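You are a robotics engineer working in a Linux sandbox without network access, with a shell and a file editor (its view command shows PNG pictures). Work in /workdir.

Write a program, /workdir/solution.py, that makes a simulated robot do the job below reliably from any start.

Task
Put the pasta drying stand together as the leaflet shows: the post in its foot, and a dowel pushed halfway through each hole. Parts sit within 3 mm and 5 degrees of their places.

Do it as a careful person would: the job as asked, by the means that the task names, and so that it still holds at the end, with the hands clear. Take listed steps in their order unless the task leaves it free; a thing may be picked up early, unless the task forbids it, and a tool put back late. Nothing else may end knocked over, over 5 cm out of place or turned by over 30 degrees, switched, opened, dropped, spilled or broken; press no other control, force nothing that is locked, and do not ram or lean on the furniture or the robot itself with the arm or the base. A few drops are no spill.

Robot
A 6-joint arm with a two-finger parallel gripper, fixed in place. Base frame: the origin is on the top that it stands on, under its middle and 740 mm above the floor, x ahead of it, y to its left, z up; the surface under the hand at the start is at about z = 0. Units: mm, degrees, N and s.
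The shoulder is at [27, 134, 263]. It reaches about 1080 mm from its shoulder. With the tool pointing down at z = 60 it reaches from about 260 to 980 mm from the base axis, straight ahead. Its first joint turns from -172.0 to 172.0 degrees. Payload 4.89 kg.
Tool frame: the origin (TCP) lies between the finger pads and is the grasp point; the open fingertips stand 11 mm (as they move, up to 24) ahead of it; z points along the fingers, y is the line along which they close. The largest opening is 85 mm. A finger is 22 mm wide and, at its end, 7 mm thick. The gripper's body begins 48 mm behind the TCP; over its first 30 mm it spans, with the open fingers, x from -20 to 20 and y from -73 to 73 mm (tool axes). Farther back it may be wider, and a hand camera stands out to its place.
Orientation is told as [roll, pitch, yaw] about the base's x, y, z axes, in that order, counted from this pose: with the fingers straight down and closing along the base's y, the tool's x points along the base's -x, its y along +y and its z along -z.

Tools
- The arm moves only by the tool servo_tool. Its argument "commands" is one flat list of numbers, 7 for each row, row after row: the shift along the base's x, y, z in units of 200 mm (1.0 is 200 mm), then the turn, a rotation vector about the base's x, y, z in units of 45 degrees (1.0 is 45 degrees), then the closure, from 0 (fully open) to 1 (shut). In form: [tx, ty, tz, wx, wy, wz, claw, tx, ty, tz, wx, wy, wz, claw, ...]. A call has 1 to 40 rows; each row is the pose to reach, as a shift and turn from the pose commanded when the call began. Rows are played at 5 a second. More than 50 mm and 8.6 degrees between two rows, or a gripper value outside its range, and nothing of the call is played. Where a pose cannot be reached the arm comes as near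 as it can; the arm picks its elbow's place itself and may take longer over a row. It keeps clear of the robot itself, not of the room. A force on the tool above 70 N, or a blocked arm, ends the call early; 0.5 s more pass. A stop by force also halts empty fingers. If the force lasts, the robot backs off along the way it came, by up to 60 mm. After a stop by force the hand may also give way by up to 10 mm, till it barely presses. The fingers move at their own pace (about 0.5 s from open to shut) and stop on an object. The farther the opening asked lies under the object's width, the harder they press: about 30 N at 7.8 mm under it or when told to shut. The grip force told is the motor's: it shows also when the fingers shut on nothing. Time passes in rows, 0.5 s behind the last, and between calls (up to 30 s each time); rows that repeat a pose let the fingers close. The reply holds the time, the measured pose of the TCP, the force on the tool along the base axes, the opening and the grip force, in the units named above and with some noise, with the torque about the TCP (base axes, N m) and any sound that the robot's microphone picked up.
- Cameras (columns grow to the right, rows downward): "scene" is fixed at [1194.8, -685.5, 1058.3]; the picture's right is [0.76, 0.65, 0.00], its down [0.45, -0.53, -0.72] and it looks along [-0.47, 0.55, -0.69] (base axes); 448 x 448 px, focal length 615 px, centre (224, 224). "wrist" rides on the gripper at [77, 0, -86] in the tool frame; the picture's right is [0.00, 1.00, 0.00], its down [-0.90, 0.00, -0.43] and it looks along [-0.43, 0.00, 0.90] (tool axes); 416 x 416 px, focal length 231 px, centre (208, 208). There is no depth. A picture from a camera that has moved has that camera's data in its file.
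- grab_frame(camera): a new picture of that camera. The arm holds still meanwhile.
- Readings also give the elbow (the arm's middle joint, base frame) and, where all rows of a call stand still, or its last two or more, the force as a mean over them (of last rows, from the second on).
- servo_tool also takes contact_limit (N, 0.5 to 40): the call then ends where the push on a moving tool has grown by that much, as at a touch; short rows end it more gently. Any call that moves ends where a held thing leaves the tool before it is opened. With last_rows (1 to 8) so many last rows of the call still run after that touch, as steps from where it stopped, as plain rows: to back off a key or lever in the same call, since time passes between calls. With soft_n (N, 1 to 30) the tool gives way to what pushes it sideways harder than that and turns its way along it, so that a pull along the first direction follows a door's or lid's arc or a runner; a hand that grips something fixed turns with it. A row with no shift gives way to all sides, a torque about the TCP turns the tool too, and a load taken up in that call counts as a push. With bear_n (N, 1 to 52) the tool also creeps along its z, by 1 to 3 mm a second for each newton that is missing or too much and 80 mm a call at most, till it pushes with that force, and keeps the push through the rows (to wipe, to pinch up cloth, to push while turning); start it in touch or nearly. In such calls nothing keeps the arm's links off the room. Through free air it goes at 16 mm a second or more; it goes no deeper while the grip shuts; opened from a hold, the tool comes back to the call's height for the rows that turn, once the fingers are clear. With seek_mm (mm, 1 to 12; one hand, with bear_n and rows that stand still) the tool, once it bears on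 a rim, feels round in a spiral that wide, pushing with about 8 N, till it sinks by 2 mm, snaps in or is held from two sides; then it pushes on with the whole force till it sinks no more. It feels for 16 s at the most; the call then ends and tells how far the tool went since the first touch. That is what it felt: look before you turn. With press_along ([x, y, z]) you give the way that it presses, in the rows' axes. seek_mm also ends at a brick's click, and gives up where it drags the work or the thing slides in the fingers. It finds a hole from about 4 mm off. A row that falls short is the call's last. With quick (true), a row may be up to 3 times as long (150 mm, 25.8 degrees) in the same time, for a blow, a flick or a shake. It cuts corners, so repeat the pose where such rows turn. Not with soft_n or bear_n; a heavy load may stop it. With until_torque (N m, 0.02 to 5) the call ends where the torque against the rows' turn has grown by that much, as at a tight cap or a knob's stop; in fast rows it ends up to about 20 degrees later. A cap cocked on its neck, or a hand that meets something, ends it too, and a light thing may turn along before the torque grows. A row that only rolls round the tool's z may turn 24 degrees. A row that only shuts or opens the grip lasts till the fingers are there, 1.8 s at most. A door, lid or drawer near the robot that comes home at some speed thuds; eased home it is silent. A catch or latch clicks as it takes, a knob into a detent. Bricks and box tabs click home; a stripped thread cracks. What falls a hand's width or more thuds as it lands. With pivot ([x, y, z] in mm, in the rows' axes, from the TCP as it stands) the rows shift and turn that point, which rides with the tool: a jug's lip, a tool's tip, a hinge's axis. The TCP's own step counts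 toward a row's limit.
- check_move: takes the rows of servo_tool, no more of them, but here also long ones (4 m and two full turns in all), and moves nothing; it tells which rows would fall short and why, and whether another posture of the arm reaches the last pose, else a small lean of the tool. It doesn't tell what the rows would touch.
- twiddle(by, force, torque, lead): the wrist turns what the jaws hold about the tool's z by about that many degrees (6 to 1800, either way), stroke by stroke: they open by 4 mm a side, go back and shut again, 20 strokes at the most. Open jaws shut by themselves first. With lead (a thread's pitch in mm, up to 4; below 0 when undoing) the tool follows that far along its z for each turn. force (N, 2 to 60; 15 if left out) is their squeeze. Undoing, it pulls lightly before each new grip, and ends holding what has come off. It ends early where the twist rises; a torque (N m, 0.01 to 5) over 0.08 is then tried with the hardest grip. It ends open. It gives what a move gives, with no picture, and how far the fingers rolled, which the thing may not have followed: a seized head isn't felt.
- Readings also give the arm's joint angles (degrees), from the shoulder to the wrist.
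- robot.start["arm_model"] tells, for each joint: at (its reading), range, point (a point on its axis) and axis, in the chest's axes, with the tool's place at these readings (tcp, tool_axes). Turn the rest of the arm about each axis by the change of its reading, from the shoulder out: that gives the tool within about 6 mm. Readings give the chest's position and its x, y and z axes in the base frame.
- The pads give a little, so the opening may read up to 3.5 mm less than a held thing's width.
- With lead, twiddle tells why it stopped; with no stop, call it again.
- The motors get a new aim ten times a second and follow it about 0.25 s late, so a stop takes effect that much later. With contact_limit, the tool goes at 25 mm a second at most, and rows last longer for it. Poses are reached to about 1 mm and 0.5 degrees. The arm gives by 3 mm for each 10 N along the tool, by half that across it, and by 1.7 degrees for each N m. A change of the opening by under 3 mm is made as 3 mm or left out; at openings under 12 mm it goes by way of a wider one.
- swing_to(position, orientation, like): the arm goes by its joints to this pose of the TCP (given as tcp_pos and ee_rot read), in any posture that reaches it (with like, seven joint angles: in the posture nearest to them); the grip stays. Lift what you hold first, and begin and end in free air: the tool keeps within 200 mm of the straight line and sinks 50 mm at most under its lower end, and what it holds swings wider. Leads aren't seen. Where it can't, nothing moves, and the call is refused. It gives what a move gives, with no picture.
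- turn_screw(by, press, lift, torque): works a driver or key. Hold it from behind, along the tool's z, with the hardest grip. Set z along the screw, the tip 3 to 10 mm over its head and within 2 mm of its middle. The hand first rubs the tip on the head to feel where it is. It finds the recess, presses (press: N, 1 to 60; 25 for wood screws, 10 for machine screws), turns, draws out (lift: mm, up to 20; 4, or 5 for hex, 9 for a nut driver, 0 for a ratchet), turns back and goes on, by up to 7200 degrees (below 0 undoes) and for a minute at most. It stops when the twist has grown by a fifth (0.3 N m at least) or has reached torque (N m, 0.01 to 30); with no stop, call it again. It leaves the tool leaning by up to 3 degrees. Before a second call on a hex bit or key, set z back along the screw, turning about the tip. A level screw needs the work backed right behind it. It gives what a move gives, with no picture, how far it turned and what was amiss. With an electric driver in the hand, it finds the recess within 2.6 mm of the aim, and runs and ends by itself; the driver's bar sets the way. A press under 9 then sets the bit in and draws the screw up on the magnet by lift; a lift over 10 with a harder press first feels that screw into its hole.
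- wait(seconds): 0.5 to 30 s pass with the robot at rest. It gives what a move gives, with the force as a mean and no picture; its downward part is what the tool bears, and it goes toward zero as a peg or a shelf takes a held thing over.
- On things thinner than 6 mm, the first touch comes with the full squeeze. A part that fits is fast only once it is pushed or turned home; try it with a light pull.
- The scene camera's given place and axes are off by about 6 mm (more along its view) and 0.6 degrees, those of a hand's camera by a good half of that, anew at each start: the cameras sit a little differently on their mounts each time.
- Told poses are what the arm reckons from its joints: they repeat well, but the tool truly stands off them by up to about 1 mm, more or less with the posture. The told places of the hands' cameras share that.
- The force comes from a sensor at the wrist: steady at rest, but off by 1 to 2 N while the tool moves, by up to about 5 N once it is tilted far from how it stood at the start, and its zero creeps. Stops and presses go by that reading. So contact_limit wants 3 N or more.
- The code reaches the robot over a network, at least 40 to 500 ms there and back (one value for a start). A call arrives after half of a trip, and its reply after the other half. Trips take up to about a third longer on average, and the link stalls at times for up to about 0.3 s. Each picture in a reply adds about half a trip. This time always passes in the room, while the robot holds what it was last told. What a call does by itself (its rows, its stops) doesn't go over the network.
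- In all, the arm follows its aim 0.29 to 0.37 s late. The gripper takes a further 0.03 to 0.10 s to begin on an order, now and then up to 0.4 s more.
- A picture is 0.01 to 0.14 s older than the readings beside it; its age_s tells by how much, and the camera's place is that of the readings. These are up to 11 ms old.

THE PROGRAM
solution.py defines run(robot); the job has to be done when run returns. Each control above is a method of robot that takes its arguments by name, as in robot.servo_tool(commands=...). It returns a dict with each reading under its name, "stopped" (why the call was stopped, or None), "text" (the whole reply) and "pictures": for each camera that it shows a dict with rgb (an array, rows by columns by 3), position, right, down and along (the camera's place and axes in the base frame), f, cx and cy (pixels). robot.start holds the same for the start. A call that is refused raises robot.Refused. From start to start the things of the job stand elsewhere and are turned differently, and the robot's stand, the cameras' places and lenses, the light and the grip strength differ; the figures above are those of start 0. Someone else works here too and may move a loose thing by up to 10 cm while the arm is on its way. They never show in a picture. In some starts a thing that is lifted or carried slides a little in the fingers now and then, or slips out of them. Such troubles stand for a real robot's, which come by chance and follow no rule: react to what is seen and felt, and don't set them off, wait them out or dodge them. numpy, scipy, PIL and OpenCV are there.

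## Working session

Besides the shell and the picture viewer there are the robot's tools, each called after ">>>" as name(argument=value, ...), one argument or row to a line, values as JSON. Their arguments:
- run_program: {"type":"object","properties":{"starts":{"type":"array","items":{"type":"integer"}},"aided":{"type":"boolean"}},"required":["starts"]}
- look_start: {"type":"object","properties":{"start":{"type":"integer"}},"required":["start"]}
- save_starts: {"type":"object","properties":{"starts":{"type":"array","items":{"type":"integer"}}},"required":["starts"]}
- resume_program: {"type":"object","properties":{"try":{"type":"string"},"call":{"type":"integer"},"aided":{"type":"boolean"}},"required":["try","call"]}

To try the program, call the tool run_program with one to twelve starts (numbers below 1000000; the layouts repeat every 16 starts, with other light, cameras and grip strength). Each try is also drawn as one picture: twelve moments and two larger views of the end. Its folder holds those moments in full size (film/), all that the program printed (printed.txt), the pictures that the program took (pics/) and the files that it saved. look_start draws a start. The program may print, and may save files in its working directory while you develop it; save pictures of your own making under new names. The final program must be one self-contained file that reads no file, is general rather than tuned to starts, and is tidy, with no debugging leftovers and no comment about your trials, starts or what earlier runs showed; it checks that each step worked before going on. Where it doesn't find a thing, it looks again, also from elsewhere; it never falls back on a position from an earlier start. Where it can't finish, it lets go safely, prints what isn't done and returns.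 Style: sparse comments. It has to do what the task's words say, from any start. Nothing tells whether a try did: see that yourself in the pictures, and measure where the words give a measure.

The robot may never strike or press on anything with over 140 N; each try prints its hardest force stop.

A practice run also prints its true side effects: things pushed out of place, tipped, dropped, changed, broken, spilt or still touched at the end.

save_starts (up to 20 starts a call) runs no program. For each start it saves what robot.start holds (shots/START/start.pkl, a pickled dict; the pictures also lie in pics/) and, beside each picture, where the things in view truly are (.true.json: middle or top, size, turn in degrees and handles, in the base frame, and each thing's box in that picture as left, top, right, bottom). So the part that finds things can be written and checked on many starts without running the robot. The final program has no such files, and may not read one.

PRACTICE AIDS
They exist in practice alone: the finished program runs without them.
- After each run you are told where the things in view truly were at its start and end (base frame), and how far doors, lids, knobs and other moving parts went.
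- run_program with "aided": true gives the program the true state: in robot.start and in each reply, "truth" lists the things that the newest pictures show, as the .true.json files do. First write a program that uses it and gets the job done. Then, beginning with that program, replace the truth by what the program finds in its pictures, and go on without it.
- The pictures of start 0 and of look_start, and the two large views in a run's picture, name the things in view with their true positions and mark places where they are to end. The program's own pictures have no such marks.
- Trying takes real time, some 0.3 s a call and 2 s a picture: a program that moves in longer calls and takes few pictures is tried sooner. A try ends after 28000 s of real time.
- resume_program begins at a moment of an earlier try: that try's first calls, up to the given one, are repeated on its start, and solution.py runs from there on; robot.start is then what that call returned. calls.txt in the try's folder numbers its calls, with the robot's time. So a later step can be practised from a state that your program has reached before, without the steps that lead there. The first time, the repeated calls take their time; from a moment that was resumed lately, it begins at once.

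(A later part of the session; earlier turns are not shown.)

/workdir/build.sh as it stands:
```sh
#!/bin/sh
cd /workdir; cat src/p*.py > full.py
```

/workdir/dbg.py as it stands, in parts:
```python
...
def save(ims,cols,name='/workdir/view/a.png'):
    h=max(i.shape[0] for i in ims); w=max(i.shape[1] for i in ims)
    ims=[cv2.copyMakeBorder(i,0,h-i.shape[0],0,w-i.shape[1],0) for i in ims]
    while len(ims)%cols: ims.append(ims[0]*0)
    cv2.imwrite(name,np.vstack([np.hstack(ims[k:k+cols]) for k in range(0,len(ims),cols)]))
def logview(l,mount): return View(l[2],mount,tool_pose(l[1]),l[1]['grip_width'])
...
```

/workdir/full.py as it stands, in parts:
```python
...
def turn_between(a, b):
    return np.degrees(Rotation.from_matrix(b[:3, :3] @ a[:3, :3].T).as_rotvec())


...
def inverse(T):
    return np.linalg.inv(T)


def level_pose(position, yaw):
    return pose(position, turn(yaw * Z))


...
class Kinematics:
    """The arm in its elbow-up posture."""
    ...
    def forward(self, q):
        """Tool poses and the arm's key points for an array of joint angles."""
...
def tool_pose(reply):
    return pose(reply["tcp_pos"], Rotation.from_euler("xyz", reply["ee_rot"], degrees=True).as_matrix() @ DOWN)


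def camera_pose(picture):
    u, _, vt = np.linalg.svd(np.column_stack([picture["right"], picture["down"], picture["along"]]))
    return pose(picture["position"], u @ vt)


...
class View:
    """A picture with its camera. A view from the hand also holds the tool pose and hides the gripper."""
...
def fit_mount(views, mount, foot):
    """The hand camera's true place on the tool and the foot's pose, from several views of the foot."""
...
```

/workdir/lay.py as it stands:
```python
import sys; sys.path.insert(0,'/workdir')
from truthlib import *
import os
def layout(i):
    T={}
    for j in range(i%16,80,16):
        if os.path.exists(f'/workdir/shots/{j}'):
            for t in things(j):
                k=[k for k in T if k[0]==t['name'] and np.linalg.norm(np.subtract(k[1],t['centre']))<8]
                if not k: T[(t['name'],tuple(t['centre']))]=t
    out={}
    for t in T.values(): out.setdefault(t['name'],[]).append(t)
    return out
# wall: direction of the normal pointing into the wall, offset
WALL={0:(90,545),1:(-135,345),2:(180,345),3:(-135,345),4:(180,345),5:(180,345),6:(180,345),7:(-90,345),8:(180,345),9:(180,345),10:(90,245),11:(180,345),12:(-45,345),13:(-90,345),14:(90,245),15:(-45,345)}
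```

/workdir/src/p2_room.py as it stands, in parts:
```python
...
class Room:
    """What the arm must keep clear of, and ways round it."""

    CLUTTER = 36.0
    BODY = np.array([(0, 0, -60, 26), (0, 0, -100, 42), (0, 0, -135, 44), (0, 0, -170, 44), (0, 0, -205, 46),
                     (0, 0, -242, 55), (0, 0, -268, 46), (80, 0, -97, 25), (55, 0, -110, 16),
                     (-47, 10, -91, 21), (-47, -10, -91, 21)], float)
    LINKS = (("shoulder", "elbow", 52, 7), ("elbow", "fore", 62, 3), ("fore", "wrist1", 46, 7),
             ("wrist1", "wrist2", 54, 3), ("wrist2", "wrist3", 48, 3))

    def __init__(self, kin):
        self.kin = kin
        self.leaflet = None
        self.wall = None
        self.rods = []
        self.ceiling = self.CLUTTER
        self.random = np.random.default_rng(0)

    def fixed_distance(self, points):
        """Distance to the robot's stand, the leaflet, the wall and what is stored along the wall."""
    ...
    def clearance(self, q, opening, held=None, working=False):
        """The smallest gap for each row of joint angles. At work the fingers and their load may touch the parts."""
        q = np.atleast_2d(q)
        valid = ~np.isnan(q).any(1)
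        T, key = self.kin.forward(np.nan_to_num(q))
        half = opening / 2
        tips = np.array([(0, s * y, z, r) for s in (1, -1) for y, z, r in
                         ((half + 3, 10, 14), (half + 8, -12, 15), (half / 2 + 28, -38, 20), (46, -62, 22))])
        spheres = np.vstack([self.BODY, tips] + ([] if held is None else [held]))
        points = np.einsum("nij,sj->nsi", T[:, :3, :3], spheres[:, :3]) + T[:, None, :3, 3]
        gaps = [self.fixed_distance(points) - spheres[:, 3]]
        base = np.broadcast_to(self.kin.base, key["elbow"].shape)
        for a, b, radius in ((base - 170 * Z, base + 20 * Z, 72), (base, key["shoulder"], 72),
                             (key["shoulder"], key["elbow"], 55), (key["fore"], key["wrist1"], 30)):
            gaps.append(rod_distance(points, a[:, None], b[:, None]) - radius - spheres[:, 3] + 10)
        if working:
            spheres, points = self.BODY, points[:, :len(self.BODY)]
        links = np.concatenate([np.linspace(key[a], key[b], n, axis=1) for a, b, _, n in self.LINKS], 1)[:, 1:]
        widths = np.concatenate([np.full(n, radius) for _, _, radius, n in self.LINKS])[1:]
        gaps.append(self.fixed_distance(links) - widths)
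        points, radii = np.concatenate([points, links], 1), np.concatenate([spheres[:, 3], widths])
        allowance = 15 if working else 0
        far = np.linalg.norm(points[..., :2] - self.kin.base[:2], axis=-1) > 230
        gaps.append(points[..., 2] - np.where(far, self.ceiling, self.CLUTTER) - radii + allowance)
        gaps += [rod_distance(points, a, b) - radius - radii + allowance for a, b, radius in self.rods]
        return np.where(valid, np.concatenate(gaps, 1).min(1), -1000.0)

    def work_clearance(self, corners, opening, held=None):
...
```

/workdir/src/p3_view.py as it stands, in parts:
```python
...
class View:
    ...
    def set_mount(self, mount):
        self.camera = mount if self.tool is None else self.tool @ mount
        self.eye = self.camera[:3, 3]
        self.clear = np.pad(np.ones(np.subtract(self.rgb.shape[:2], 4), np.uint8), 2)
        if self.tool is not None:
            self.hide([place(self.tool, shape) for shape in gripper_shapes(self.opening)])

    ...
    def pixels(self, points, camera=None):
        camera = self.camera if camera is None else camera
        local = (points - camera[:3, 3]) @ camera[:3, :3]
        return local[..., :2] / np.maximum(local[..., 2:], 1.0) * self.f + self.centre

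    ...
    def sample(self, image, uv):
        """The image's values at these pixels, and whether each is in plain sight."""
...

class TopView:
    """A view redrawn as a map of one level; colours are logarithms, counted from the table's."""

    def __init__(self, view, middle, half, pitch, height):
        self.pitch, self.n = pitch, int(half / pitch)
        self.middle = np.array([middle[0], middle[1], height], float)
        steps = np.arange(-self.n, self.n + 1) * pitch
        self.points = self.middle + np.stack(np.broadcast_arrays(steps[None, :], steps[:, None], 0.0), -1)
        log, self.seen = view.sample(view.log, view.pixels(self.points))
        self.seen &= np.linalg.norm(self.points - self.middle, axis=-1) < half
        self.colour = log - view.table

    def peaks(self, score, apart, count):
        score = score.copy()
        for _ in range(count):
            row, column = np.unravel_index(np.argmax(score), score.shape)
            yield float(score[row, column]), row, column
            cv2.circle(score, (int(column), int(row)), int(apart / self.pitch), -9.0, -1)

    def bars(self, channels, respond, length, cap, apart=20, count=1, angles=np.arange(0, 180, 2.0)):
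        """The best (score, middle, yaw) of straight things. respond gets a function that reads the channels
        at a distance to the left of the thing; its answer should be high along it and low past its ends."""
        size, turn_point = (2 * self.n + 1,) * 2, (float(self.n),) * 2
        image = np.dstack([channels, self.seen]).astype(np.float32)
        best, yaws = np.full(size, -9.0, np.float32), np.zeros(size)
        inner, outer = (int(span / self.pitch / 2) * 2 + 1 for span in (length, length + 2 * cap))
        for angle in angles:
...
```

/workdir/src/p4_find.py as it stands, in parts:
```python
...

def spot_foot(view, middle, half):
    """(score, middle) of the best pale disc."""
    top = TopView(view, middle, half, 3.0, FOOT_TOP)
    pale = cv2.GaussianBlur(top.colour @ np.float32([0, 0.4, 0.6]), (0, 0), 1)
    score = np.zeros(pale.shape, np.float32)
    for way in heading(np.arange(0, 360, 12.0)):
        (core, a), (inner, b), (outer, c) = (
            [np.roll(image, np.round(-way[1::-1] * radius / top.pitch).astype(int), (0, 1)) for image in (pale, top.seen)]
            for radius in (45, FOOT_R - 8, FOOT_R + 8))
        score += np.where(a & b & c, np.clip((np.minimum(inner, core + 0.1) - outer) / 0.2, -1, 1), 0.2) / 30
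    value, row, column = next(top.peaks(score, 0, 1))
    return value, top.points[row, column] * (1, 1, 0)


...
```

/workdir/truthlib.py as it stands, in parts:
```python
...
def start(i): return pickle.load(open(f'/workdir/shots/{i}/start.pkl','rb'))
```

View /workdir/runs/016_start50/film.png

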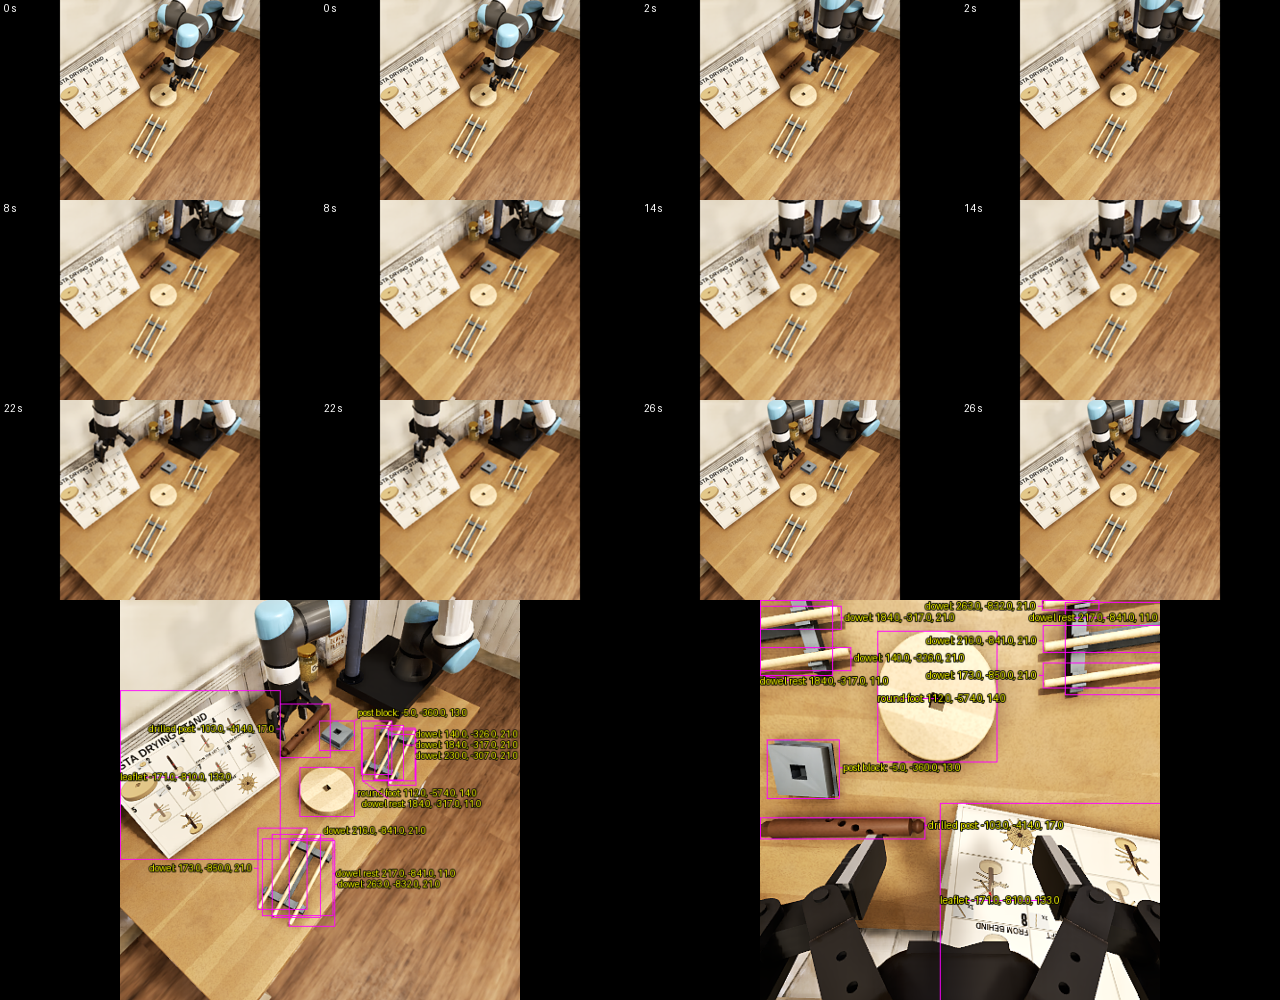

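```bash
cd /workdir; for s in runs/01[456]*/out.txt; do echo $s $(awk '{gsub(/\[/," "); if ($3<-106) printf "%s(%s,%s,%s) ", $1,$3,$4,$5}' $s); done
```

```text
runs/014_start36/out.txt survey(-107.,23.,58.) cal(-110.,16.,104.) post(-109.,14.,120.)
runs/014_start37/out.txt leaflet(-108.,49.,16.)
runs/015_start38/out.txt post(-107.,48.,66.)
runs/015_start39/out.txt
runs/015_start40/out.txt cal(-111.,51.,57.)
runs/015_start41/out.txt cal(-107.,14.,108.) post(-108.,10.,124.)
runs/015_start42/out.txt
runs/015_start43/out.txt cal(-108.,54.,52.)
runs/015_start44/out.txt
runs/016_start45/out.txt
runs/016_start46/out.txt
runs/016_start47/out.txt
runs/016_start48/out.txt
runs/016_start49/out.txt
runs/016_start50/out.txt survey(-107.,26.,52.)
runs/016_start51/out.txt
```

```bash
cd /workdir; cat > solution.py <<'E'
import sys; sys.path.insert(0,'/workdir')
from full import *
import pickle
def run(robot):
    st=pickle.load(open('/workdir/shots/2/start.pkl','rb'))
    K=Kinematics(st); G=tool_pose(robot.start)
    def rows(Ts): return [float(v) for T in Ts for v in np.r_[(T[:3,3]-G[:3,3])/200,turn_between(G,T)/45,0]]
    for q2,q3 in ((-20,130),(-10,130),(0,130),(10,120),(20,110),(30,100),(40,80),(50,60),(60,40),(0,90),(20,60),(-20,90),(-30,100)):
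        q=np.array([[q1,q2,q3,q2+q3,90,60] for q1 in np.arange(-95,-135,-1.)])
        T=K.forward(q)[0]
        try:
            r=robot.check_move(commands=rows(T)); print(q2,q3,T[0,:3,3].round(),r['text'][:700].replace('\n',' | '))
        except robot.Refused as e: print(q2,q3,'refused',e)
E
```

```text
(no output)
```

>>> resume_program(
  try="runs/016_start50",
  call=13,
  aided=true,
)

```text
start 50: the program ran to its end; ended at 28 s after 13 calls; force stops 0; side effects: none; picture: runs/018_start50/film.png
truly, at the start (base frame, mm): round foot middle [112.0, -574.0, 14.0], turned 78.0 degrees; drilled post middle [-103.0, -414.0, 17.0], turned 5.0 degrees; dowel middle [263.0, -832.0, 21.0], turned 102.0 degrees; dowel middle [216.0, -841.0, 21.0], turned 102.0 degrees; dowel middle [173.0, -850.0, 21.0], turned 102.0 degrees; dowel middle [230.0, -307.0, 21.0], turned 102.0 degrees; dowel middle [184.0, -317.0, 21.0], turned 102.0 degrees; dowel middle [140.0, -326.0, 21.0], turned 102.0 degrees; dowel rest middle [217.0, -841.0, 11.0], turned 102.0 degrees; dowel rest middle [184.0, -317.0, 11.0], turned 102.0 degrees; post block middle [-5.0, -360.0, 13.0], turned 90.0 degrees
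truly, at the end (base frame, mm): round foot middle [112.0, -574.0, 14.0], turned 78.0 degrees; drilled post middle [-103.0, -414.0, 17.0], turned 5.0 degrees; dowel middle [263.0, -832.0, 21.0], turned 102.0 degrees; dowel middle [216.0, -841.0, 21.0], turned 102.0 degrees; dowel middle [173.0, -850.0, 21.0], turned 102.0 degrees; dowel middle [230.0, -307.0, 21.0], turned 102.0 degrees; dowel middle [184.0, -317.0, 21.0], turned 102.0 degrees; dowel middle [140.0, -326.0, 21.0], turned 102.0 degrees; leaflet middle [-171.0, -810.0, 133.0], turned 82.0 degrees; post block middle [-5.0, -360.0, 13.0], turned 90.0 degrees; dowel rest middle [217.0, -841.0, 11.0], turned 102.0 degrees; dowel rest middle [184.0, -317.0, 11.0], turned 102.0 degrees
urned by [16.0, -26.0, 0.0] degrees about the base axes)
20 110 [ 146. -555.  168.] would fall short: row 15, 16, 17, 18, 19, 20, 21, 22, 23, 24, 25, 26, 27, 28, 29, 30, 31, 32, 33, 34, 35, 36, 37, 38, 39, 40 (row 15: the arm would meet the robot's body; short by 4.0 mm and 0.0 degrees; no clear posture reaches the last pose from here)
30 100 [ 140. -622.  137.] would fall short: row 18, 19, 20, 21, 22, 23, 24, 25, 26, 27, 28, 29, 30, 31, 32, 33, 34, 35, 36, 37, 38, 39, 40 (row 18: the arm would meet the robot's body; short by 7.0 mm and 1.0 degrees; no clear posture reaches the last pose from here; it does with the tool turned by [-7.0, -29.0, 0.0] degrees about the base axes)
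40 80 [ 131. -722.  151.] would fall short: row 23, 24, 25, 26, 27, 28, 29, 30, 31, 32, 33, 34, 35, 36, 37, 38, 39, 40 (row 23: the arm would meet the robot's body; short by 13.0 mm and 1.0 degrees; no clear posture reaches the last pose from here; it does with the tool turned by [29.0, -7.0, 0.0] degrees about the base axes)
50 60 [ 124. -803.  160.] would fall short: row 37, 38, 39, 40 (row 37: the arm would meet the robot's body; short by 8.0 mm and 1.0 degrees; no clear posture reaches the last pose from here; it does with the tool turned by [-4.0, -15.0, 0.0] degrees about the base axes)
60 40 [ 119. -863.  165.] every row is in reach
0 90 [ 151. -502.  446.] would fall short: row 21, 22, 23, 24, 25, 26, 27, 28, 29, 30, 31, 32, 33, 34, 35, 36, 37, 38, 39, 40 (row 21: the arm would meet the robot's body; short by 3.0 mm and 0.0 degrees; no clear posture reaches the last pose from here)
20 60 [ 138. -641.  489.] would fall short: row 15, 16, 17, 18, 19, 20, 21, 22, 23, 24, 25, 26, 27, 28, 29, 30, 31, 32, 33, 34, 35, 36, 37, 38, 39, 40 (row 15: the arm would meet the robot's body; short by 6.0 mm and 1.0 degrees; no clear posture reaches the last pose from here)
-20 90 [ 165. -333.  555.] would fall short: row 13, 14, 15, 16, 17, 18, 19, 20, 21, 22, 23, 24, 25, 26, 27, 28, 29, 30, 31, 32, 33, 34, 35, 36, 37, 38, 39, 40 (row 13: the arm would meet the robot's body; short by 8.0 mm and 1.0 degrees; no clear posture reaches the last pose from here)
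-30 100 [ 171. -267.  523.] would fall short: row 20, 21, 22, 23, 24, 25, 26, 27, 28, 29, 30, 31, 32, 33, 34, 35, 36, 37, 38, 39, 40 (row 20: the arm would meet the robot's body; short by 4.0 mm and 1.0 degrees; no clear posture reaches the last pose from here; it does with the tool turned by [-15.0, 4.0, 0.0] degrees about the base axes)
```

```bash
cd /workdir; sed -E 's/row ([0-9]+)(, [0-9]+)+/row \1.../' runs/018_start50/printed.txt | cut -c1-330; python3 - <<'E'
import pickle
st=pickle.load(open('/workdir/shots/2/start.pkl','rb'))
print(st['text']); print(st['arm_model']); print(st.keys())
E
```

```text
-20 130 [ 165. -333.  286.] would fall short: row 15... (row 15: the arm would meet the robot's body; short by 8.0 mm and 1.0 degrees; no clear posture reaches the last pose from here)
-10 130 [ 162. -376.  244.] would fall short: row 13... (row 13: the arm would meet the robot's body; short by 8.0 mm and 1.0 degrees; no clear posture reaches the last pose from here)
0 130 [ 159. -410.  194.] would fall short: row 16... (row 16: the arm would meet the robot's body; short by 6.0 mm and 1.0 degrees; no clear posture reaches the last pose from here)
10 120 [ 152. -484.  188.] would fall short: row 21... (row 21: the arm would meet the robot's body; short by 4.0 mm and 1.0 degrees; no clear posture reaches the last pose from here; it does with the tool turned by [16.0, -26.0, 0.0] degrees about the base axes)
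20 110 [ 146. -555.  168.] would fall short: row 15... (row 15: the arm would meet the robot's body; short by 4.0 mm and 0.0 degrees; no clear posture reaches the last pose from here)
30 100 [ 140. -622.  137.] would fall short: row 18... (row 18: the arm would meet the robot's body; short by 7.0 mm and 1.0 degrees; no clear posture reaches the last pose from here; it does with the tool turned by [-7.0, -29.0, 0.0] degrees about the base axes)
40 80 [ 131. -722.  151.] would fall short: row 23... (row 23: the arm would meet the robot's body; short by 13.0 mm and 1.0 degrees; no clear posture reaches the last pose from here; it does with the tool turned by [29.0, -7.0, 0.0] degrees about the base axes)
50 60 [ 124. -803.  160.] would fall short: row 37... (row 37: the arm would meet the robot's body; short by 8.0 mm and 1.0 degrees; no clear posture reaches the last pose from here; it does with the tool turned by [-4.0, -15.0, 0.0] degrees about the base axes)
60 40 [ 119. -863.  165.] every row is in reach
0 90 [ 151. -502.  446.] would fall short: row 21... (row 21: the arm would meet the robot's body; short by 3.0 mm and 0.0 degrees; no clear posture reaches the last pose from here)
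20 60 [ 138. -641.  489.] would fall short: row 15... (row 15: the arm would meet the robot's body; short by 6.0 mm and 1.0 degrees; no clear posture reaches the last pose from here)
-20 90 [ 165. -333.  555.] would fall short: row 13... (row 13: the arm would meet the robot's body; short by 8.0 mm and 1.0 degrees; no clear posture reaches the last pose from here)
-30 100 [ 171. -267.  523.] would fall short: row 20... (row 20: the arm would meet the robot's body; short by 4.0 mm and 1.0 degrees; no clear posture reaches the last pose from here; it does with the tool turned by [-15.0, 4.0, 0.0] degrees about the base axes)
time_s: 0.0
tcp_pos: [33.1, -505.9, 291.7]
ee_rot: [0.0, 0.0, 0.0]
ft_force: [0.0, 0.0, 0.0]
ft_torque: [0.0, 0.0, 0.0]
grip_width: 85.3
grasp_force: 0.0
joint angles: [-108.4, 3.8, 0.0, 109.2, 113.0, 90.0, -108.4]
elbow: [57.9, -29.0, 686.9]
chest position: [0.1, 0.1, 263.1]
chest axes: [[1.0, 0.0, 0.0], [0.0, 1.0, 0.0], [0.0, 0.0, 1.0]]
{'at': [-108.36, 3.79, 0.0, 109.23, 112.98, 90.01, -108.38], 'range': [[-170.0, 170.0], [-95.0, 112.0], [0.0, 0.0], [2.0, 164.0], [-66.0, 273.0], [-170.0, 170.0], [-175.0, 175.0]], 'point': [[60.0, 0.0, 0.0], [191.0, -43.5, 0.0], [191.0, -43.5, 0.0], [57.8, -28.8, 424.1], [-55.9, -371.3, 270.8], [64.7, -411.3, 270.8], [33.2, -506.1, 170.8]], 'axis': [[0.0, 0.0, 1.0], [0.9491, -0.315, 0.0], [0.0, 0.0, 0.0], [0.9491, -0.315, 0.0], [-0.9491, 0.315, 0.0], [0.315, 0.9491, 0.0007], [0.0001, 0.0007, -1.0]], 'slides': [False, False, False, False, False, False, False], 'tcp': [33.2, -506.0, 28.7], 'tool_axes': [[-1.0, -0.0004, -0.0001], [-0.0004, 1.0, 0.0007], [0.0001, 0.0007, -1.0]]}
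dict_keys(['stopped', 'text', 'time_s', 'tcp_pos', 'ee_rot', 'ft_force', 'ft_torque', 'grip_width', 'grasp_force', 'joint angles', 'elbow', 'chest position', 'chest axes', 'pictures', 'arm_model'])
```

View /workdir/runs/016_start50/pics/002_scene.png

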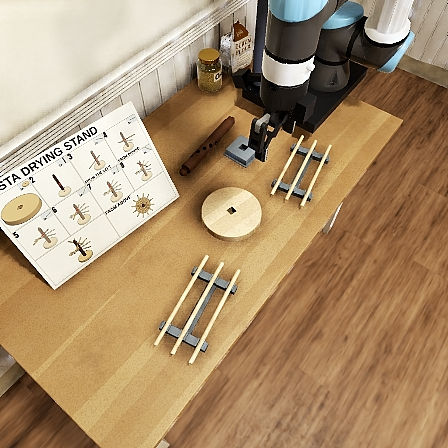

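```bash
cd /workdir; cat > solution.py <<'E'
import sys; sys.path.insert(0,'/workdir')
from full import *
import pickle,re
def run(robot):
    st=pickle.load(open('/workdir/shots/2/start.pkl','rb'))
    K=Kinematics(st); G=tool_pose(robot.start); out=[]
    def rows(Ts): return [float(v) for T in Ts for v in np.r_[(T[:3,3]-G[:3,3])/200,turn_between(G,T)/45,0]]
    for q2 in range(-25,61,5):
      for q3 in (50,70,90,110,130):
        q=np.array([[q1,q2,q3,q2+q3,90,60] for q1 in np.arange(-100,-140,-1.)])
        T=K.forward(q)[0]
        if T[0,2,3]<20 or T[0,2,3]>620: continue
        try:
            t=robot.check_move(commands=rows(T))['text']; m=re.search(r'\(row (\d+): ([^;]*);',t)
            out.append((q2,q3,-99-int(m[1]) if m else None,m[2] if m else t))
        except robot.Refused as e: print(q2,q3,'refused',e)
    pickle.dump(out,open('lim.pkl','wb'))
E
```

```text
(no output)
```

>>> resume_program(
  try="runs/016_start50",
  call=13,
  aided=true,
)

```text
start 50: the program ran to its end; ended at 34 s after 63 calls; force stops 0; side effects: none; picture: runs/019_start50/film.png
truly, at the start (base frame, mm): round foot middle [112.0, -574.0, 14.0], turned 78.0 degrees; drilled post middle [-103.0, -414.0, 17.0], turned 5.0 degrees; dowel middle [263.0, -832.0, 21.0], turned 102.0 degrees; dowel middle [216.0, -841.0, 21.0], turned 102.0 degrees; dowel middle [173.0, -850.0, 21.0], turned 102.0 degrees; dowel middle [230.0, -307.0, 21.0], turned 102.0 degrees; dowel middle [184.0, -317.0, 21.0], turned 102.0 degrees; dowel middle [140.0, -326.0, 21.0], turned 102.0 degrees; dowel rest middle [217.0, -841.0, 11.0], turned 102.0 degrees; dowel rest middle [184.0, -317.0, 11.0], turned 102.0 degrees; post block middle [-5.0, -360.0, 13.0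], turned 90.0 degrees
truly, at the end (base frame, mm): round foot middle [112.0, -574.0, 14.0], turned 78.0 degrees; drilled post middle [-103.0, -414.0, 17.0], turned 5.0 degrees; dowel middle [263.0, -832.0, 21.0], turned 102.0 degrees; dowel middle [216.0, -841.0, 21.0], turned 102.0 degrees; dowel middle [173.0, -850.0, 21.0], turned 102.0 degrees; dowel middle [230.0, -307.0, 21.0], turned 102.0 degrees; dowel middle [184.0, -317.0, 21.0], turned 102.0 degrees; dowel middle [140.0, -326.0, 21.0], turned 102.0 degrees; leaflet middle [-171.0, -810.0, 133.0], turned 82.0 degrees; post block middle [-5.0, -360.0, 13.0], turned 90.0 degrees; dowel rest middle [217.0, -841.0, 11.0], turned 102.0 degrees; dowel rest middle [184.0, -317.0, 11.0], turned 102.0 degrees
```

```bash
cd /workdir; python3 - <<'E'
import pickle
o=pickle.load(open('runs/019_start50/lim.pkl','rb'))
for q2 in range(-25,61,5): print(q2,[(b,c) for a,b,c,d in o if a==q2])
print(set(d for *_,d in o))
E
```

```text
-25 [(90, -100), (110, -109), (130, -110)]
-20 [(90, -107), (110, -107), (130, -109)]
-15 [(90, -107), (110, -107), (130, -107)]
-10 [(90, -110), (110, -110), (130, -107)]
-5 [(70, -100), (90, -116), (110, -115), (130, -108)]
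0 [(70, -113), (90, -115), (110, -115), (130, -110)]
5 [(70, -115), (90, -115), (110, -115), (130, -113)]
10 [(70, -115), (90, -115), (110, -115), (130, -116)]
15 [(50, -112), (70, -111), (90, -111), (110, -113), (130, -115)]
20 [(50, -109), (70, -109), (90, -109), (110, -109), (130, -110)]
25 [(50, -111), (70, -111), (90, -111), (110, -110), (130, -109)]
30 [(50, -112), (70, -112), (90, -112), (110, -112), (130, -111)]
35 [(50, -114), (70, -114), (90, -114), (110, -114)]
40 [(50, -116), (70, -117), (90, -117)]
45 [(50, -121), (70, -121), (90, -122)]
50 [(50, -131), (70, -132)]
55 [(50, None), (70, None)]
60 [(50, None)]
{"the arm would meet the robot's body", 'every row is in reach'}
```

```bash
cd /workdir; python3 - <<'E'
import re
s=open('src/p2_room.py').read()
s=s.replace('''             ("wrist1", "wrist2", 54, 3), ("wrist2", "wrist3", 48, 3))
''','''             ("wrist1", "wrist2", 54, 3), ("wrist2", "wrist3", 48, 3))
    # How far the first joint may turn towards the stand's mast, by the second joint's angle.
    MAST = ((-5, 2, 22, 30, 40, 45, 50, 54), (-105.5, -108, -107.5, -109.5, -114.5, -119.5, -129, -140))
''')
s=s.replace('''        return np.where(valid, np.concatenate(gaps, 1).min(1), -1000.0)
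''','''        gaps.append(12 + 10 * (q[:, :1] - np.interp(q[:, 1:2], *self.MAST)))
        return np.where(valid, np.concatenate(gaps, 1).min(1), -1000.0)
''')
open('src/p2_room.py','w').write(s)
E
./build.sh
cat > logs.py <<'E'
from dbg import *
import glob
from lay import layout, WALL
def load(p):
    d=pickle.load(open(p,'rb')); st=d['start']
    d['mount']=inverse(tool_pose(st))@camera_pose(st['pictures']['wrist'])
    d['views']={}
    for l in d['log']: d['views'].setdefault(l[0],[]).append(logview(l,d['mount']))
    d['sv']=View(d['scene'],camera_pose(d['scene']))
    T={}
    for t in st['truth']+[t for l in d['log'] for t in l[3]]:
        if not any(o['name']==t['name'] and np.linalg.norm(np.subtract(o['centre'],t['centre']))<8 for o in T.get(t['name'],[])): T.setdefault(t['name'],[]).append(t)
    d['T']=T
    return d
PATHS=sorted(glob.glob('/workdir/runs/01[456]*/log.pkl'))
E
python3 - <<'E'
from logs import *
ims=[]
for p in (PATHS[1],PATHS[4],PATHS[13]):
    d=load(p); print(p,d['layout'],d['T']['drilled post'],d['T']['leaflet'])
    ims+=[v.rgb[...,::-1].astype(np.uint8) for v in d['views']['survey']]
save(ims,4)
E
timeout 900 python3 feas.py
```

```text
/workdir/runs/014_start37/log.pkl 5 [{'name': 'drilled post', 'centre': [242.0, -290.0, 17.0], 'size': [34.0, 34.0, 285.0], 'yaw': 177.0, 'tilt': 90, 'foot_top_z': [-2.0, 36.0]}] [{'name': 'leaflet', 'centre': [-125.0, -767.0, 133.0], 'size': [420.0, 193.0, 265.0], 'yaw': 69.0, 'tilt': 0, 'foot_top_z': [0.0, 265.0]}]
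/workdir/runs/015_start40/log.pkl 8 [{'name': 'drilled post', 'centre': [267.0, -344.0, 17.0], 'size': [34.0, 34.0, 285.0], 'yaw': 9.0, 'tilt': 90, 'foot_top_z': [-4.0, 38.0]}] [{'name': 'leaflet', 'centre': [-198.0, -654.0, 133.0], 'size': [420.0, 193.0, 265.0], 'yaw': 90.0, 'tilt': 0, 'foot_top_z': [0.0, 265.0]}]
/workdir/runs/016_start49/log.pkl 1 [{'name': 'drilled post', 'centre': [525.0, -237.0, 143.0], 'size': [34.0, 34.0, 285.0], 'yaw': 35.0, 'tilt': 0, 'foot_top_z': [0.0, 285.0]}] [{'name': 'leaflet', 'centre': [309.0, -639.0, 133.0], 'size': [420.0, 193.0, 265.0], 'yaw': 138.0, 'tilt': 0, 'foot_top_z': [0.0, 265.0]}]
L 0 r 563.0
   25  0:28/12:52  12:29/ 0:61   0:28/ 0:61   0:28/ 0:61   0:28/ 0:61   0:28/ 0:61    picks 0 0 0 0 0 0
   20  0:25/ 0:22   0:25/ 0:63   0:25/ 0:33   0:25/ 0:63   0:25/ 0:63   0:25/ 0:63    picks 0 0 0 0 0 0
   12  0:24/ 0:57   0:24/ 0:68   0:24/ 0:60   0:24/ 0:13   0:24/ 0:68   0:24/ 0:68    picks 0 0 0 0 0 0
L 1 r 514.0
   25  0:28/ 0:61   0:28/ 0:61  12:29/ 0:58   0:28/ 0:61   0:28/ 0:61   0:28/ 0:61    picks 0 0 0 0 0 0
   20  0:25/ 0:63   0:25/ 0:63  12:26/ 0:63   0:25/ 0:35   0:14/ 0:63   0:25/ 0:63    picks 0 0 0 0 0 0
   12  0:24/ 0:68   0:24/ 0:68   0:24/ 0:68   0:19/ 0:68   0:24/ 0:61   0:24/ 0:15    picks 0 0 0 0 0 0
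L 2 r 576.0
   25  0:28/ 0:61    -  /  -     0:28/ 0:61   0:28/ 0:61   0:28/ 0:61   0:28/ 0:61    picks 0 0 0 8 0 0
   20  0:25/ 0:63   0:25/12:63   0:25/ 0:63   0:25/ 0:63   0:25/ 0:63   0:25/ 0:63    picks 0 0 0 8 0 0
   12  0:24/ 0:68   0:24/ 0:68   0:24/ 0:68   0:24/ 0:68   0:24/ 0:68   0:24/ 0:68    picks 0 0 0 0 0 0
L 3 r 754.0
   25  0:28/ 0:61   0:28/ 0:61   0:28/ 0:61   0:28/ 0:61   0:12/ 0:61  24:39/  -      picks 0 0 0 8 8 0
   20  0:25/ 0:63   0:25/ 0:63   0:25/ 0:63   0:25/ 0:63   0:25/ 0:61  12:26/24:65    picks 0 0 0 8 8 0
   12  0:24/ 0:68   0:24/ 0:68   0:24/ 0:68   0:24/ 0:68   0:24/ 0:61   0:24/ 0:68    picks 0 0 0 0 0 0
L 4 r 556.0
   25   -  /24:62   0:28/12:61   0:28/ 0:61   0:28/ 0:61   0:28/ 0:12   0:28/ 0:61    picks 0 0 0 8 8 0
   20  0:25/ 0:63   0:25/ 0:63   0:25/ 0:63   0:25/ 0:63   0:25/ 0:12   0:25/ 0:47    picks 0 0 0 8 8 0
   12  0:24/ 0:66   0:24/ 0:68   0:24/ 0:68   0:24/ 0:68   0:24/ 0:68   0:24/ 0:47    picks 0 0 0 0 0 0
L 5 r 585.0
   25  0:28/ 0:61   0:28/ 0:61   0:28/ 0:61  24:36/ 0:15  24:39/  -     0:28/ 0:61    picks 0 0 8 8 8 0
   20  0:25/ 0:63   0:25/ 0:63   0:25/ 0:63   0:25/ 0:56   0:25/ 0:63   0:25/ 0:63    picks 0 0 0 8 8 0
   12  0:24/ 0:68   0:24/ 0:68   0:24/ 0:68   0:24/ 0:68   0:24/ 0:68   0:24/ 0:68    picks 0 0 0 0 0 0
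L 6 r 589.0
   25  0:28/ 0:61    -  /24:41   0:28/12:61   0:28/ 0:61   0:28/ 0:61   0:28/ 0:61    picks 0 0 0 8 0 0
   20  0:25/ 0:63   0:25/12:38   0:25/ 0:63   0:25/ 0:63   0:25/ 0:63   0:25/ 0:63    picks 0 0 0 0 0 0
   12  0:24/ 0:68   0:24/ 0:68   0:24/ 0:68   0:24/ 0:68   0:24/ 0:68   0:24/ 0:68    picks 0 0 0 0 0 0
L 7 r 495.0
   25  0:28/ 0:61   0:28/ 0:37  12:29/ 0:28   0:28/ 0:21   0:28/ 0:46   0:28/ 0:61    picks 0 0 0 0 0 0
   20  0:25/ 0:63   0:25/ 0:48  12:26/ 0:63   0:25/ 0:63   0:25/ 0:61   0:25/ 0:63    picks 0 0 0 0 0 0
   12  0:24/ 0:68   0:24/ 0:68   0:24/ 0:68   0:24/ 0:68   0:15/ 0:61   0:24/ 0:35    picks 0 0 0 0 0 0
L 8 r 556.0
   25   -  /  -     0:28/12:59   0:28/ 0:61   0:28/ 0:61   0:28/ 0:61   0:28/ 0:39    picks 0 0 0 8 8 0
   20  0:25/ 0:28   0:25/ 0:46   0:25/ 0:58   0:25/ 0:63   0:25/ 0:63   0:25/ 0:32    picks 0 0 0 8 0 0
   12  0:24/ 0:25   0:24/ 0:42   0:24/ 0:56   0:24/ 0:68   0:24/ 0:66   0:24/ 0:22    picks 0 0 0 8 0 8
L 9 r 537.0
   25 12:29/ 0:61   0:28/  -     0:28/ 0:61   0:28/ 0:61   0:28/ 0:61   0:28/ 0:61    picks 0 0 0 0 0 8
   20  0:25/ 0:63   0:25/ 0:63   0:25/ 0:63   0:25/ 0:63   0:25/ 0:63   0:25/ 0:63    picks 0 0 0 0 0 8
   12  0:24/ 0:68   0:24/ 0:68   0:24/ 0:68   0:24/ 0:68   0:24/ 0:68   0:24/ 0:68    picks 0 0 0 0 8 -
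L 10 r 489.0
   25  0:28/ 0:61   0:28/ 0:61  12:29/12:56   0:28/ 0:37   0:28/ 0:42   0:28/ 0:61    picks 0 0 0 0 0 0
   20  0:25/ 0:63   0:25/ 0:63  12:26/12:62   0:25/ 0:47   0:25/ 0:39   0:25/ 0:63    picks 0 0 0 0 0 0
   12  0:24/ 0:68   0:24/ 0:68   0:16/12:67   0:24/ 0:56   0:24/ 0:35   0:24/ 0:68    picks 0 0 0 0 0 0
L 11 r 541.0
   25  0:28/  -     0:28/ 0:50   0:28/ 0:61   0:28/ 0:61   0:28/ 0:61   0:26/ 0:15    picks 0 0 0 0 0 8
   20  0:25/ 0:28   0:25/ 0:46   0:25/ 0:62   0:25/ 0:63   0:25/ 0:63   0:22/12:21    picks 0 0 0 0 0 8
   12  0:24/ 0:27   0:24/ 0:44   0:24/ 0:61   0:24/ 0:68   0:24/ 0:63   0:17/12:22    picks 0 0 0 0 0 0
L 12 r 540.0
   25  0:28/  -     0:28/ 0:35   0:28/ 0:40   0:17/ 0:38   0:28/ 0:61   0:28/24:62    picks 0 0 0 0 0 0
   20  0:25/ 0:63   0:25/ 0:33   0:25/ 0:45   0:25/ 0:63   0:25/ 0:63   0:25/ 0:63    picks 0 0 0 0 0 0
   12  0:24/ 0:68   0:24/ 0:40   0:24/ 0:45   0:24/ 0:68   0:24/ 0:68   0:24/ 0:68    picks 0 0 0 0 0 0
L 13 r 530.0
   25  0:28/ 0:34   0:28/ 0:61   0:28/ 0:61   0:28/ 0:61   0:28/ 0:61   0:28/12:47    picks 0 0 0 0 0 0
   20  0:25/ 0:63   0:25/ 0:63   0:25/ 0:63   0:25/ 0:63   0:25/ 0:63   0:25/12:51    picks 0 0 0 0 0 0
   12  0:24/ 0:68   0:24/ 0:68   0:24/ 0:68   0:24/ 0:68   0:24/ 0:68   0:24/ 0:42    picks 0 0 0 0 0 0
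L 14 r 558.0
   25 12:29/  -     0:28/ 0:46   0:28/ 0:49   0:28/ 0:47   0:28/ 0:40   0:15/24:17    picks 0 0 0 16 0 0
   20  0:25/  -     0:25/ 0:45   0:25/ 0:47   0:25/ 0:45   0:25/ 0:39   0:25/24:31    picks 0 0 0 - 16 0
   12  0:24/ 0:19   0:24/ 0:44   0:24/ 0:45   0:24/ 0:44   0:24/ 0:39   0:24/12:21    picks 0 0 0 - - 8
L 15 r 527.0
   25  0:28/ 0:61   0:28/ 0:61   0:28/ 0:61   0:28/  -     0:28/ 0:36   0:28/ 0:18    picks 0 0 0 0 0 0
   20  0:25/ 0:63   0:25/ 0:63   0:25/ 0:63   0:25/ 0:63   0:25/ 0:34   0:25/ 0:53    picks 0 0 0 0 0 0
   12  0:24/ 0:68   0:24/ 0:68   0:24/ 0:68   0:24/ 0:68   0:24/ 0:31   0:20/ 0:62    picks 0 0 0 0 0 0
```

View /workdir/view/a.png

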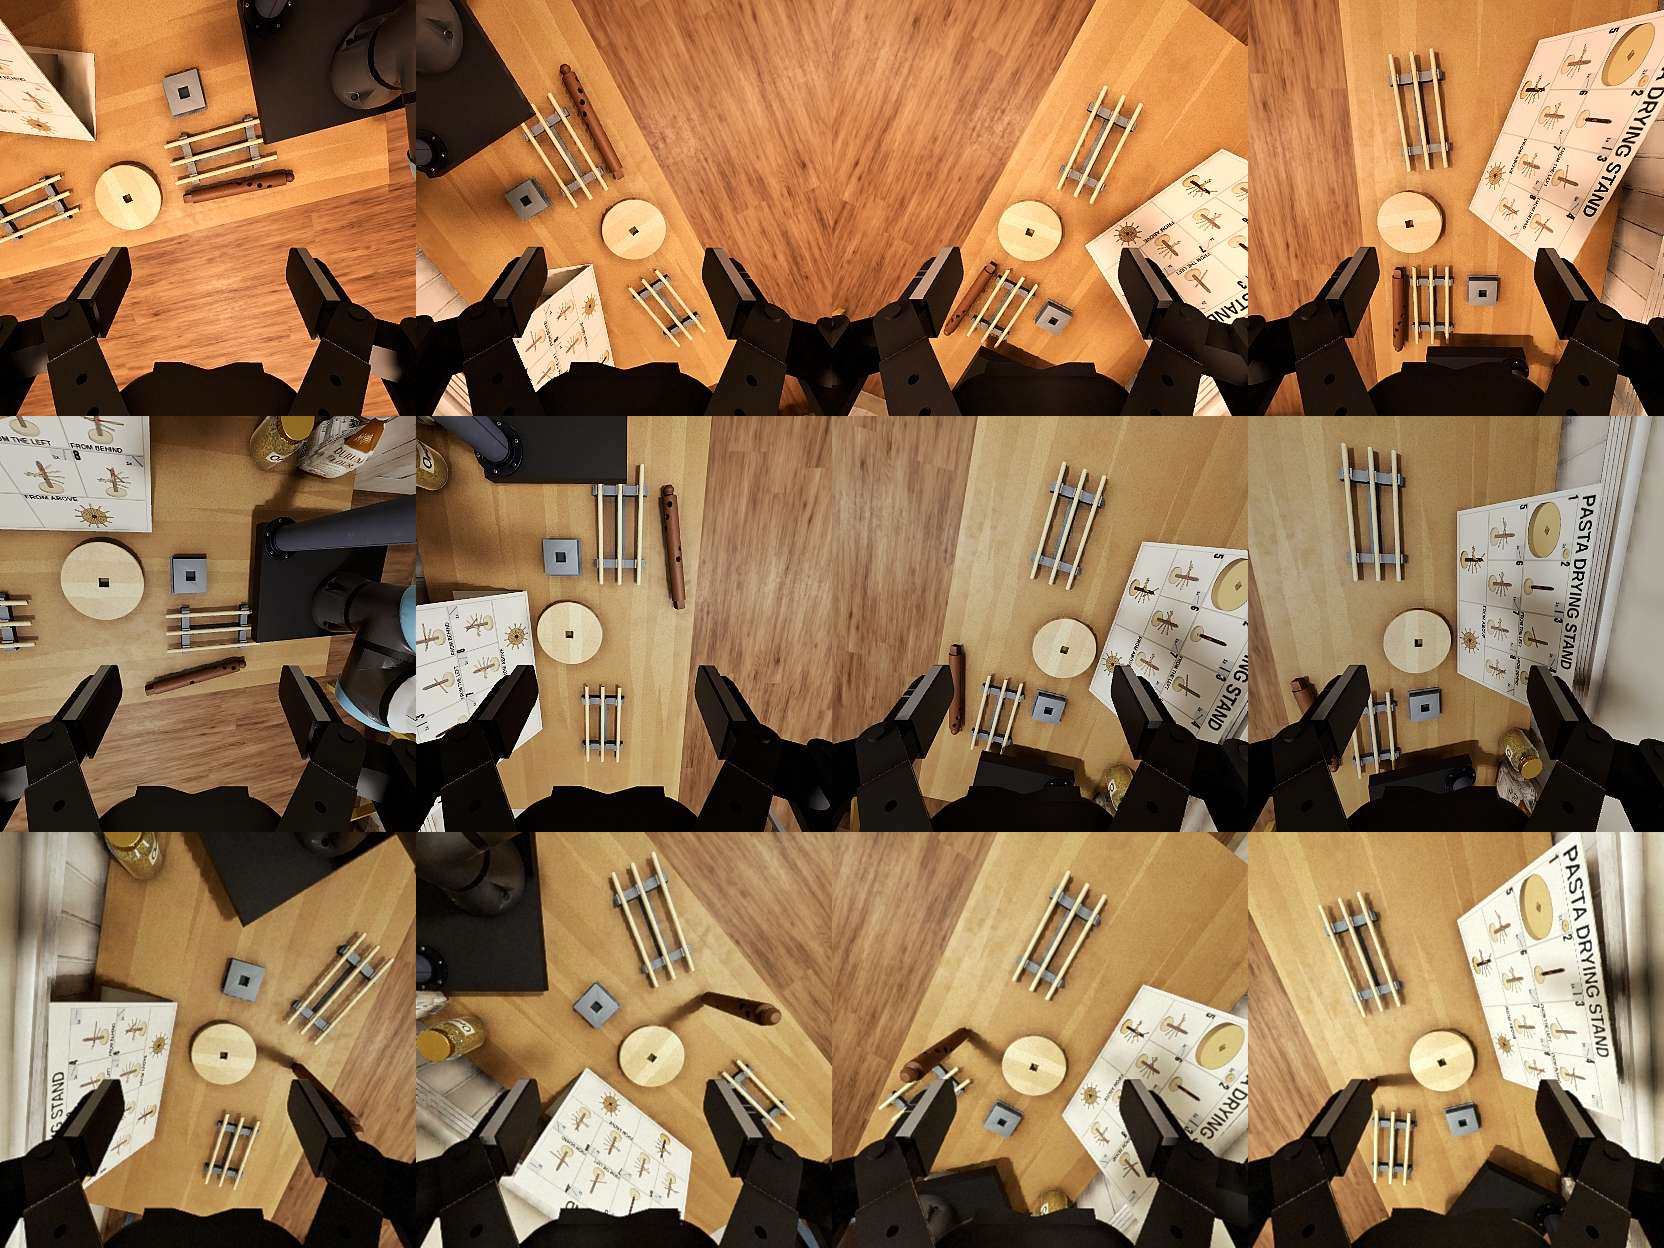

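```bash
cd /workdir; python3 - <<'E'
s=open('src/p3_view.py').read()
a=s.index('class TopView:'); b=s.index('    def peaks(')
s=s[:a]+'''class TopView:
    """Views redrawn as one map of a level; colours are logarithms, counted from the table's."""

    def __init__(self, views, middle, half, pitch, height):
        self.pitch, self.n = pitch, int(half / pitch)
        steps = np.arange(-self.n, self.n + 1) * pitch
        offsets = np.stack(np.broadcast_arrays(steps[None, :], steps[:, None], 0.0), -1)
        self.points = offsets + (middle[0], middle[1], height)
        layers = []
        for view in views:
            log, seen = view.sample(view.log, view.pixels(self.points))
            layers.append(np.where(seen[..., None], log - view.table, 9))
        layers = np.sort(layers, 0)
        count = np.sum(layers < 9, 0, keepdims=True)
        self.seen = (count[0, ..., 0] > 0) & (np.linalg.norm(offsets, axis=-1) < half)
        median = sum(np.take_along_axis(layers, i, 0)[0] for i in (count // 2, (count - 1) // 2)) / 2
        self.colour = np.where(self.seen[..., None], median, 0).astype(np.float32)

'''+s[b:]
open('src/p3_view.py','w').write(s)
s=open('src/p4_find.py').read()
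s=s.replace('(view, middle','(views, middle')
open('src/p4_find.py','w').write(s)
E
./build.sh; cat > t_sv.py <<'E'
from logs import *
import time
ims=[]
for p in PATHS:
    d=load(p); V=d['views']['survey']; t=time.time()
    s,c=spot_foot(V,np.array(d['T']['round foot'][0]['centre']),300)
    ft=d['T']['round foot'][0]
    m,F,sh=fit_mount(V,d['mount'],level_pose(c,ft['yaw']))
    m2,F2,sh2=fit_mount(V+d['views']['cal'],m,F)
    e=lambda a,b: np.r_[(inverse(a)@b)[:3,3],turn_between(a,b)]
    print(d['layout'],round(s,2),F[:2,3]-ft['centre'][:2],F2[:2,3]-ft['centre'][:2],round(sh,2),round(sh2,2),e(d['mount'],m2),e(m2,m),round(time.time()-t,1))
    for v in V: v.set_mount(m)
    top=TopView(V,c,700,3.5,0)
    ims.append(np.clip(np.exp(top.colour)*[200,150,90],0,255)[::-1,:,::-1].astype(np.uint8))
    pickle.dump((m,m2,F2),open(p.replace('log.pkl','cal.pkl'),'wb'))
save(ims,4)
E
python3 t_sv.py
```

```text
4 1.0 [0.43 0.49] [0.04 0.86] 1.0 0.99 [-0.74  2.04 -0.3   0.31  0.31 -0.22] [ 0.09 -3.2  -1.92 -0.09 -0.27  0.16] 0.4
5 1.0 [0.94 0.84] [0.68 0.5 ] 0.99 0.99 [ 0.6   0.86 -4.84  0.37  0.53 -0.32] [ 0.88 -3.18  0.89 -0.   -0.32  0.17] 0.4
6 1.0 [ 0.69 -0.57] [-0.37  0.18] 1.0 0.98 [ 3.05 -1.57  0.93  0.05  0.5  -0.14] [-1.3  -1.87 -3.59 -0.31 -0.13  0.29] 0.4
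7 1.0 [1.4  0.81] [0.98 0.42] 1.0 0.99 [-0.42  0.69  4.12  0.08 -0.61  0.17] [ 1.77 -0.88 -2.3   0.1  -0.07  0.12] 0.4
8 1.0 [ 0.46 -0.18] [0.53 0.15] 1.0 0.97 [ 3.72 -0.76 -2.77  0.19 -0.1  -0.09] [ 0.32  0.44 -1.2   0.03  0.04 -0.04] 0.4
9 1.0 [0.3  0.02] [0.17 0.17] 1.0 0.95 [-0.41 -0.96  0.62 -0.16  0.02 -0.34] [ 2.06 -0.42 -2.76  0.04 -0.07  0.25] 0.4
10 1.0 [-0.36 -0.07] [-0.15 -0.12] 0.99 0.98 [-0.18  4.   -2.25  0.14  0.45 -0.5 ] [ 4.19 -3.88 -0.09  0.34 -0.38  0.09] 0.4
11 1.0 [0.38 0.4 ] [0.13 0.5 ] 1.0 0.99 [ 5.75  0.54 -9.35 -0.27  0.17  0.52] [-0.39  0.06  0.83  0.01 -0.   -0.04] 0.4
12 1.0 [0.39 1.09] [0.29 0.72] 1.0 0.98 [-1.92  1.02 -9.68 -0.09  0.62 -0.19] [ 1.11 -3.08  0.22 -0.01 -0.3   0.2 ] 0.4
13 1.0 [0.15 0.18] [-0.05  0.07] 1.0 0.98 [-3.81 -0.9  -0.78 -0.11  0.08  0.1 ] [ 3.84 -0.86 -2.94  0.26 -0.05  0.18] 0.4
14 1.0 [-0.16 -0.85] [ 0.07 -0.29] 1.0 0.97 [ 1.03  1.04  3.05 -0.11 -0.11 -0.03] [-1.91 -1.48 -1.75 -0.12 -0.13 -0.01] 0.4
15 1.0 [0.09 0.36] [ 0.2  -0.07] 1.0 0.99 [ 0.32 -0.01 -5.71 -0.13 -0.1   0.05] [-1.18 -0.24  0.16 -0.13 -0.02 -0.  ] 0.4
0 1.0 [-0.13  0.29] [-0.14  0.47] 1.0 0.99 [ 3.93  6.42 -0.16  0.01 -0.09 -0.35] [-1.85 -5.76 -0.65 -0.15 -0.57 -0.05] 0.4
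1 1.0 [-0.03  2.74] [-0.62  1.56] 1.0 0.97 [ 2.04 -0.11  1.56  0.34 -0.35 -0.4 ] [-1.72 -1.16 -4.33 -0.25 -0.05  0.12] 0.4
3 1.0 [0.4  0.45] [0.66 0.33] 1.0 0.99 [-1.17  0.61 -0.84 -0.15  0.29  0.45] [ 0.28 -2.2  -0.08 -0.01 -0.21  0.05] 0.4
```

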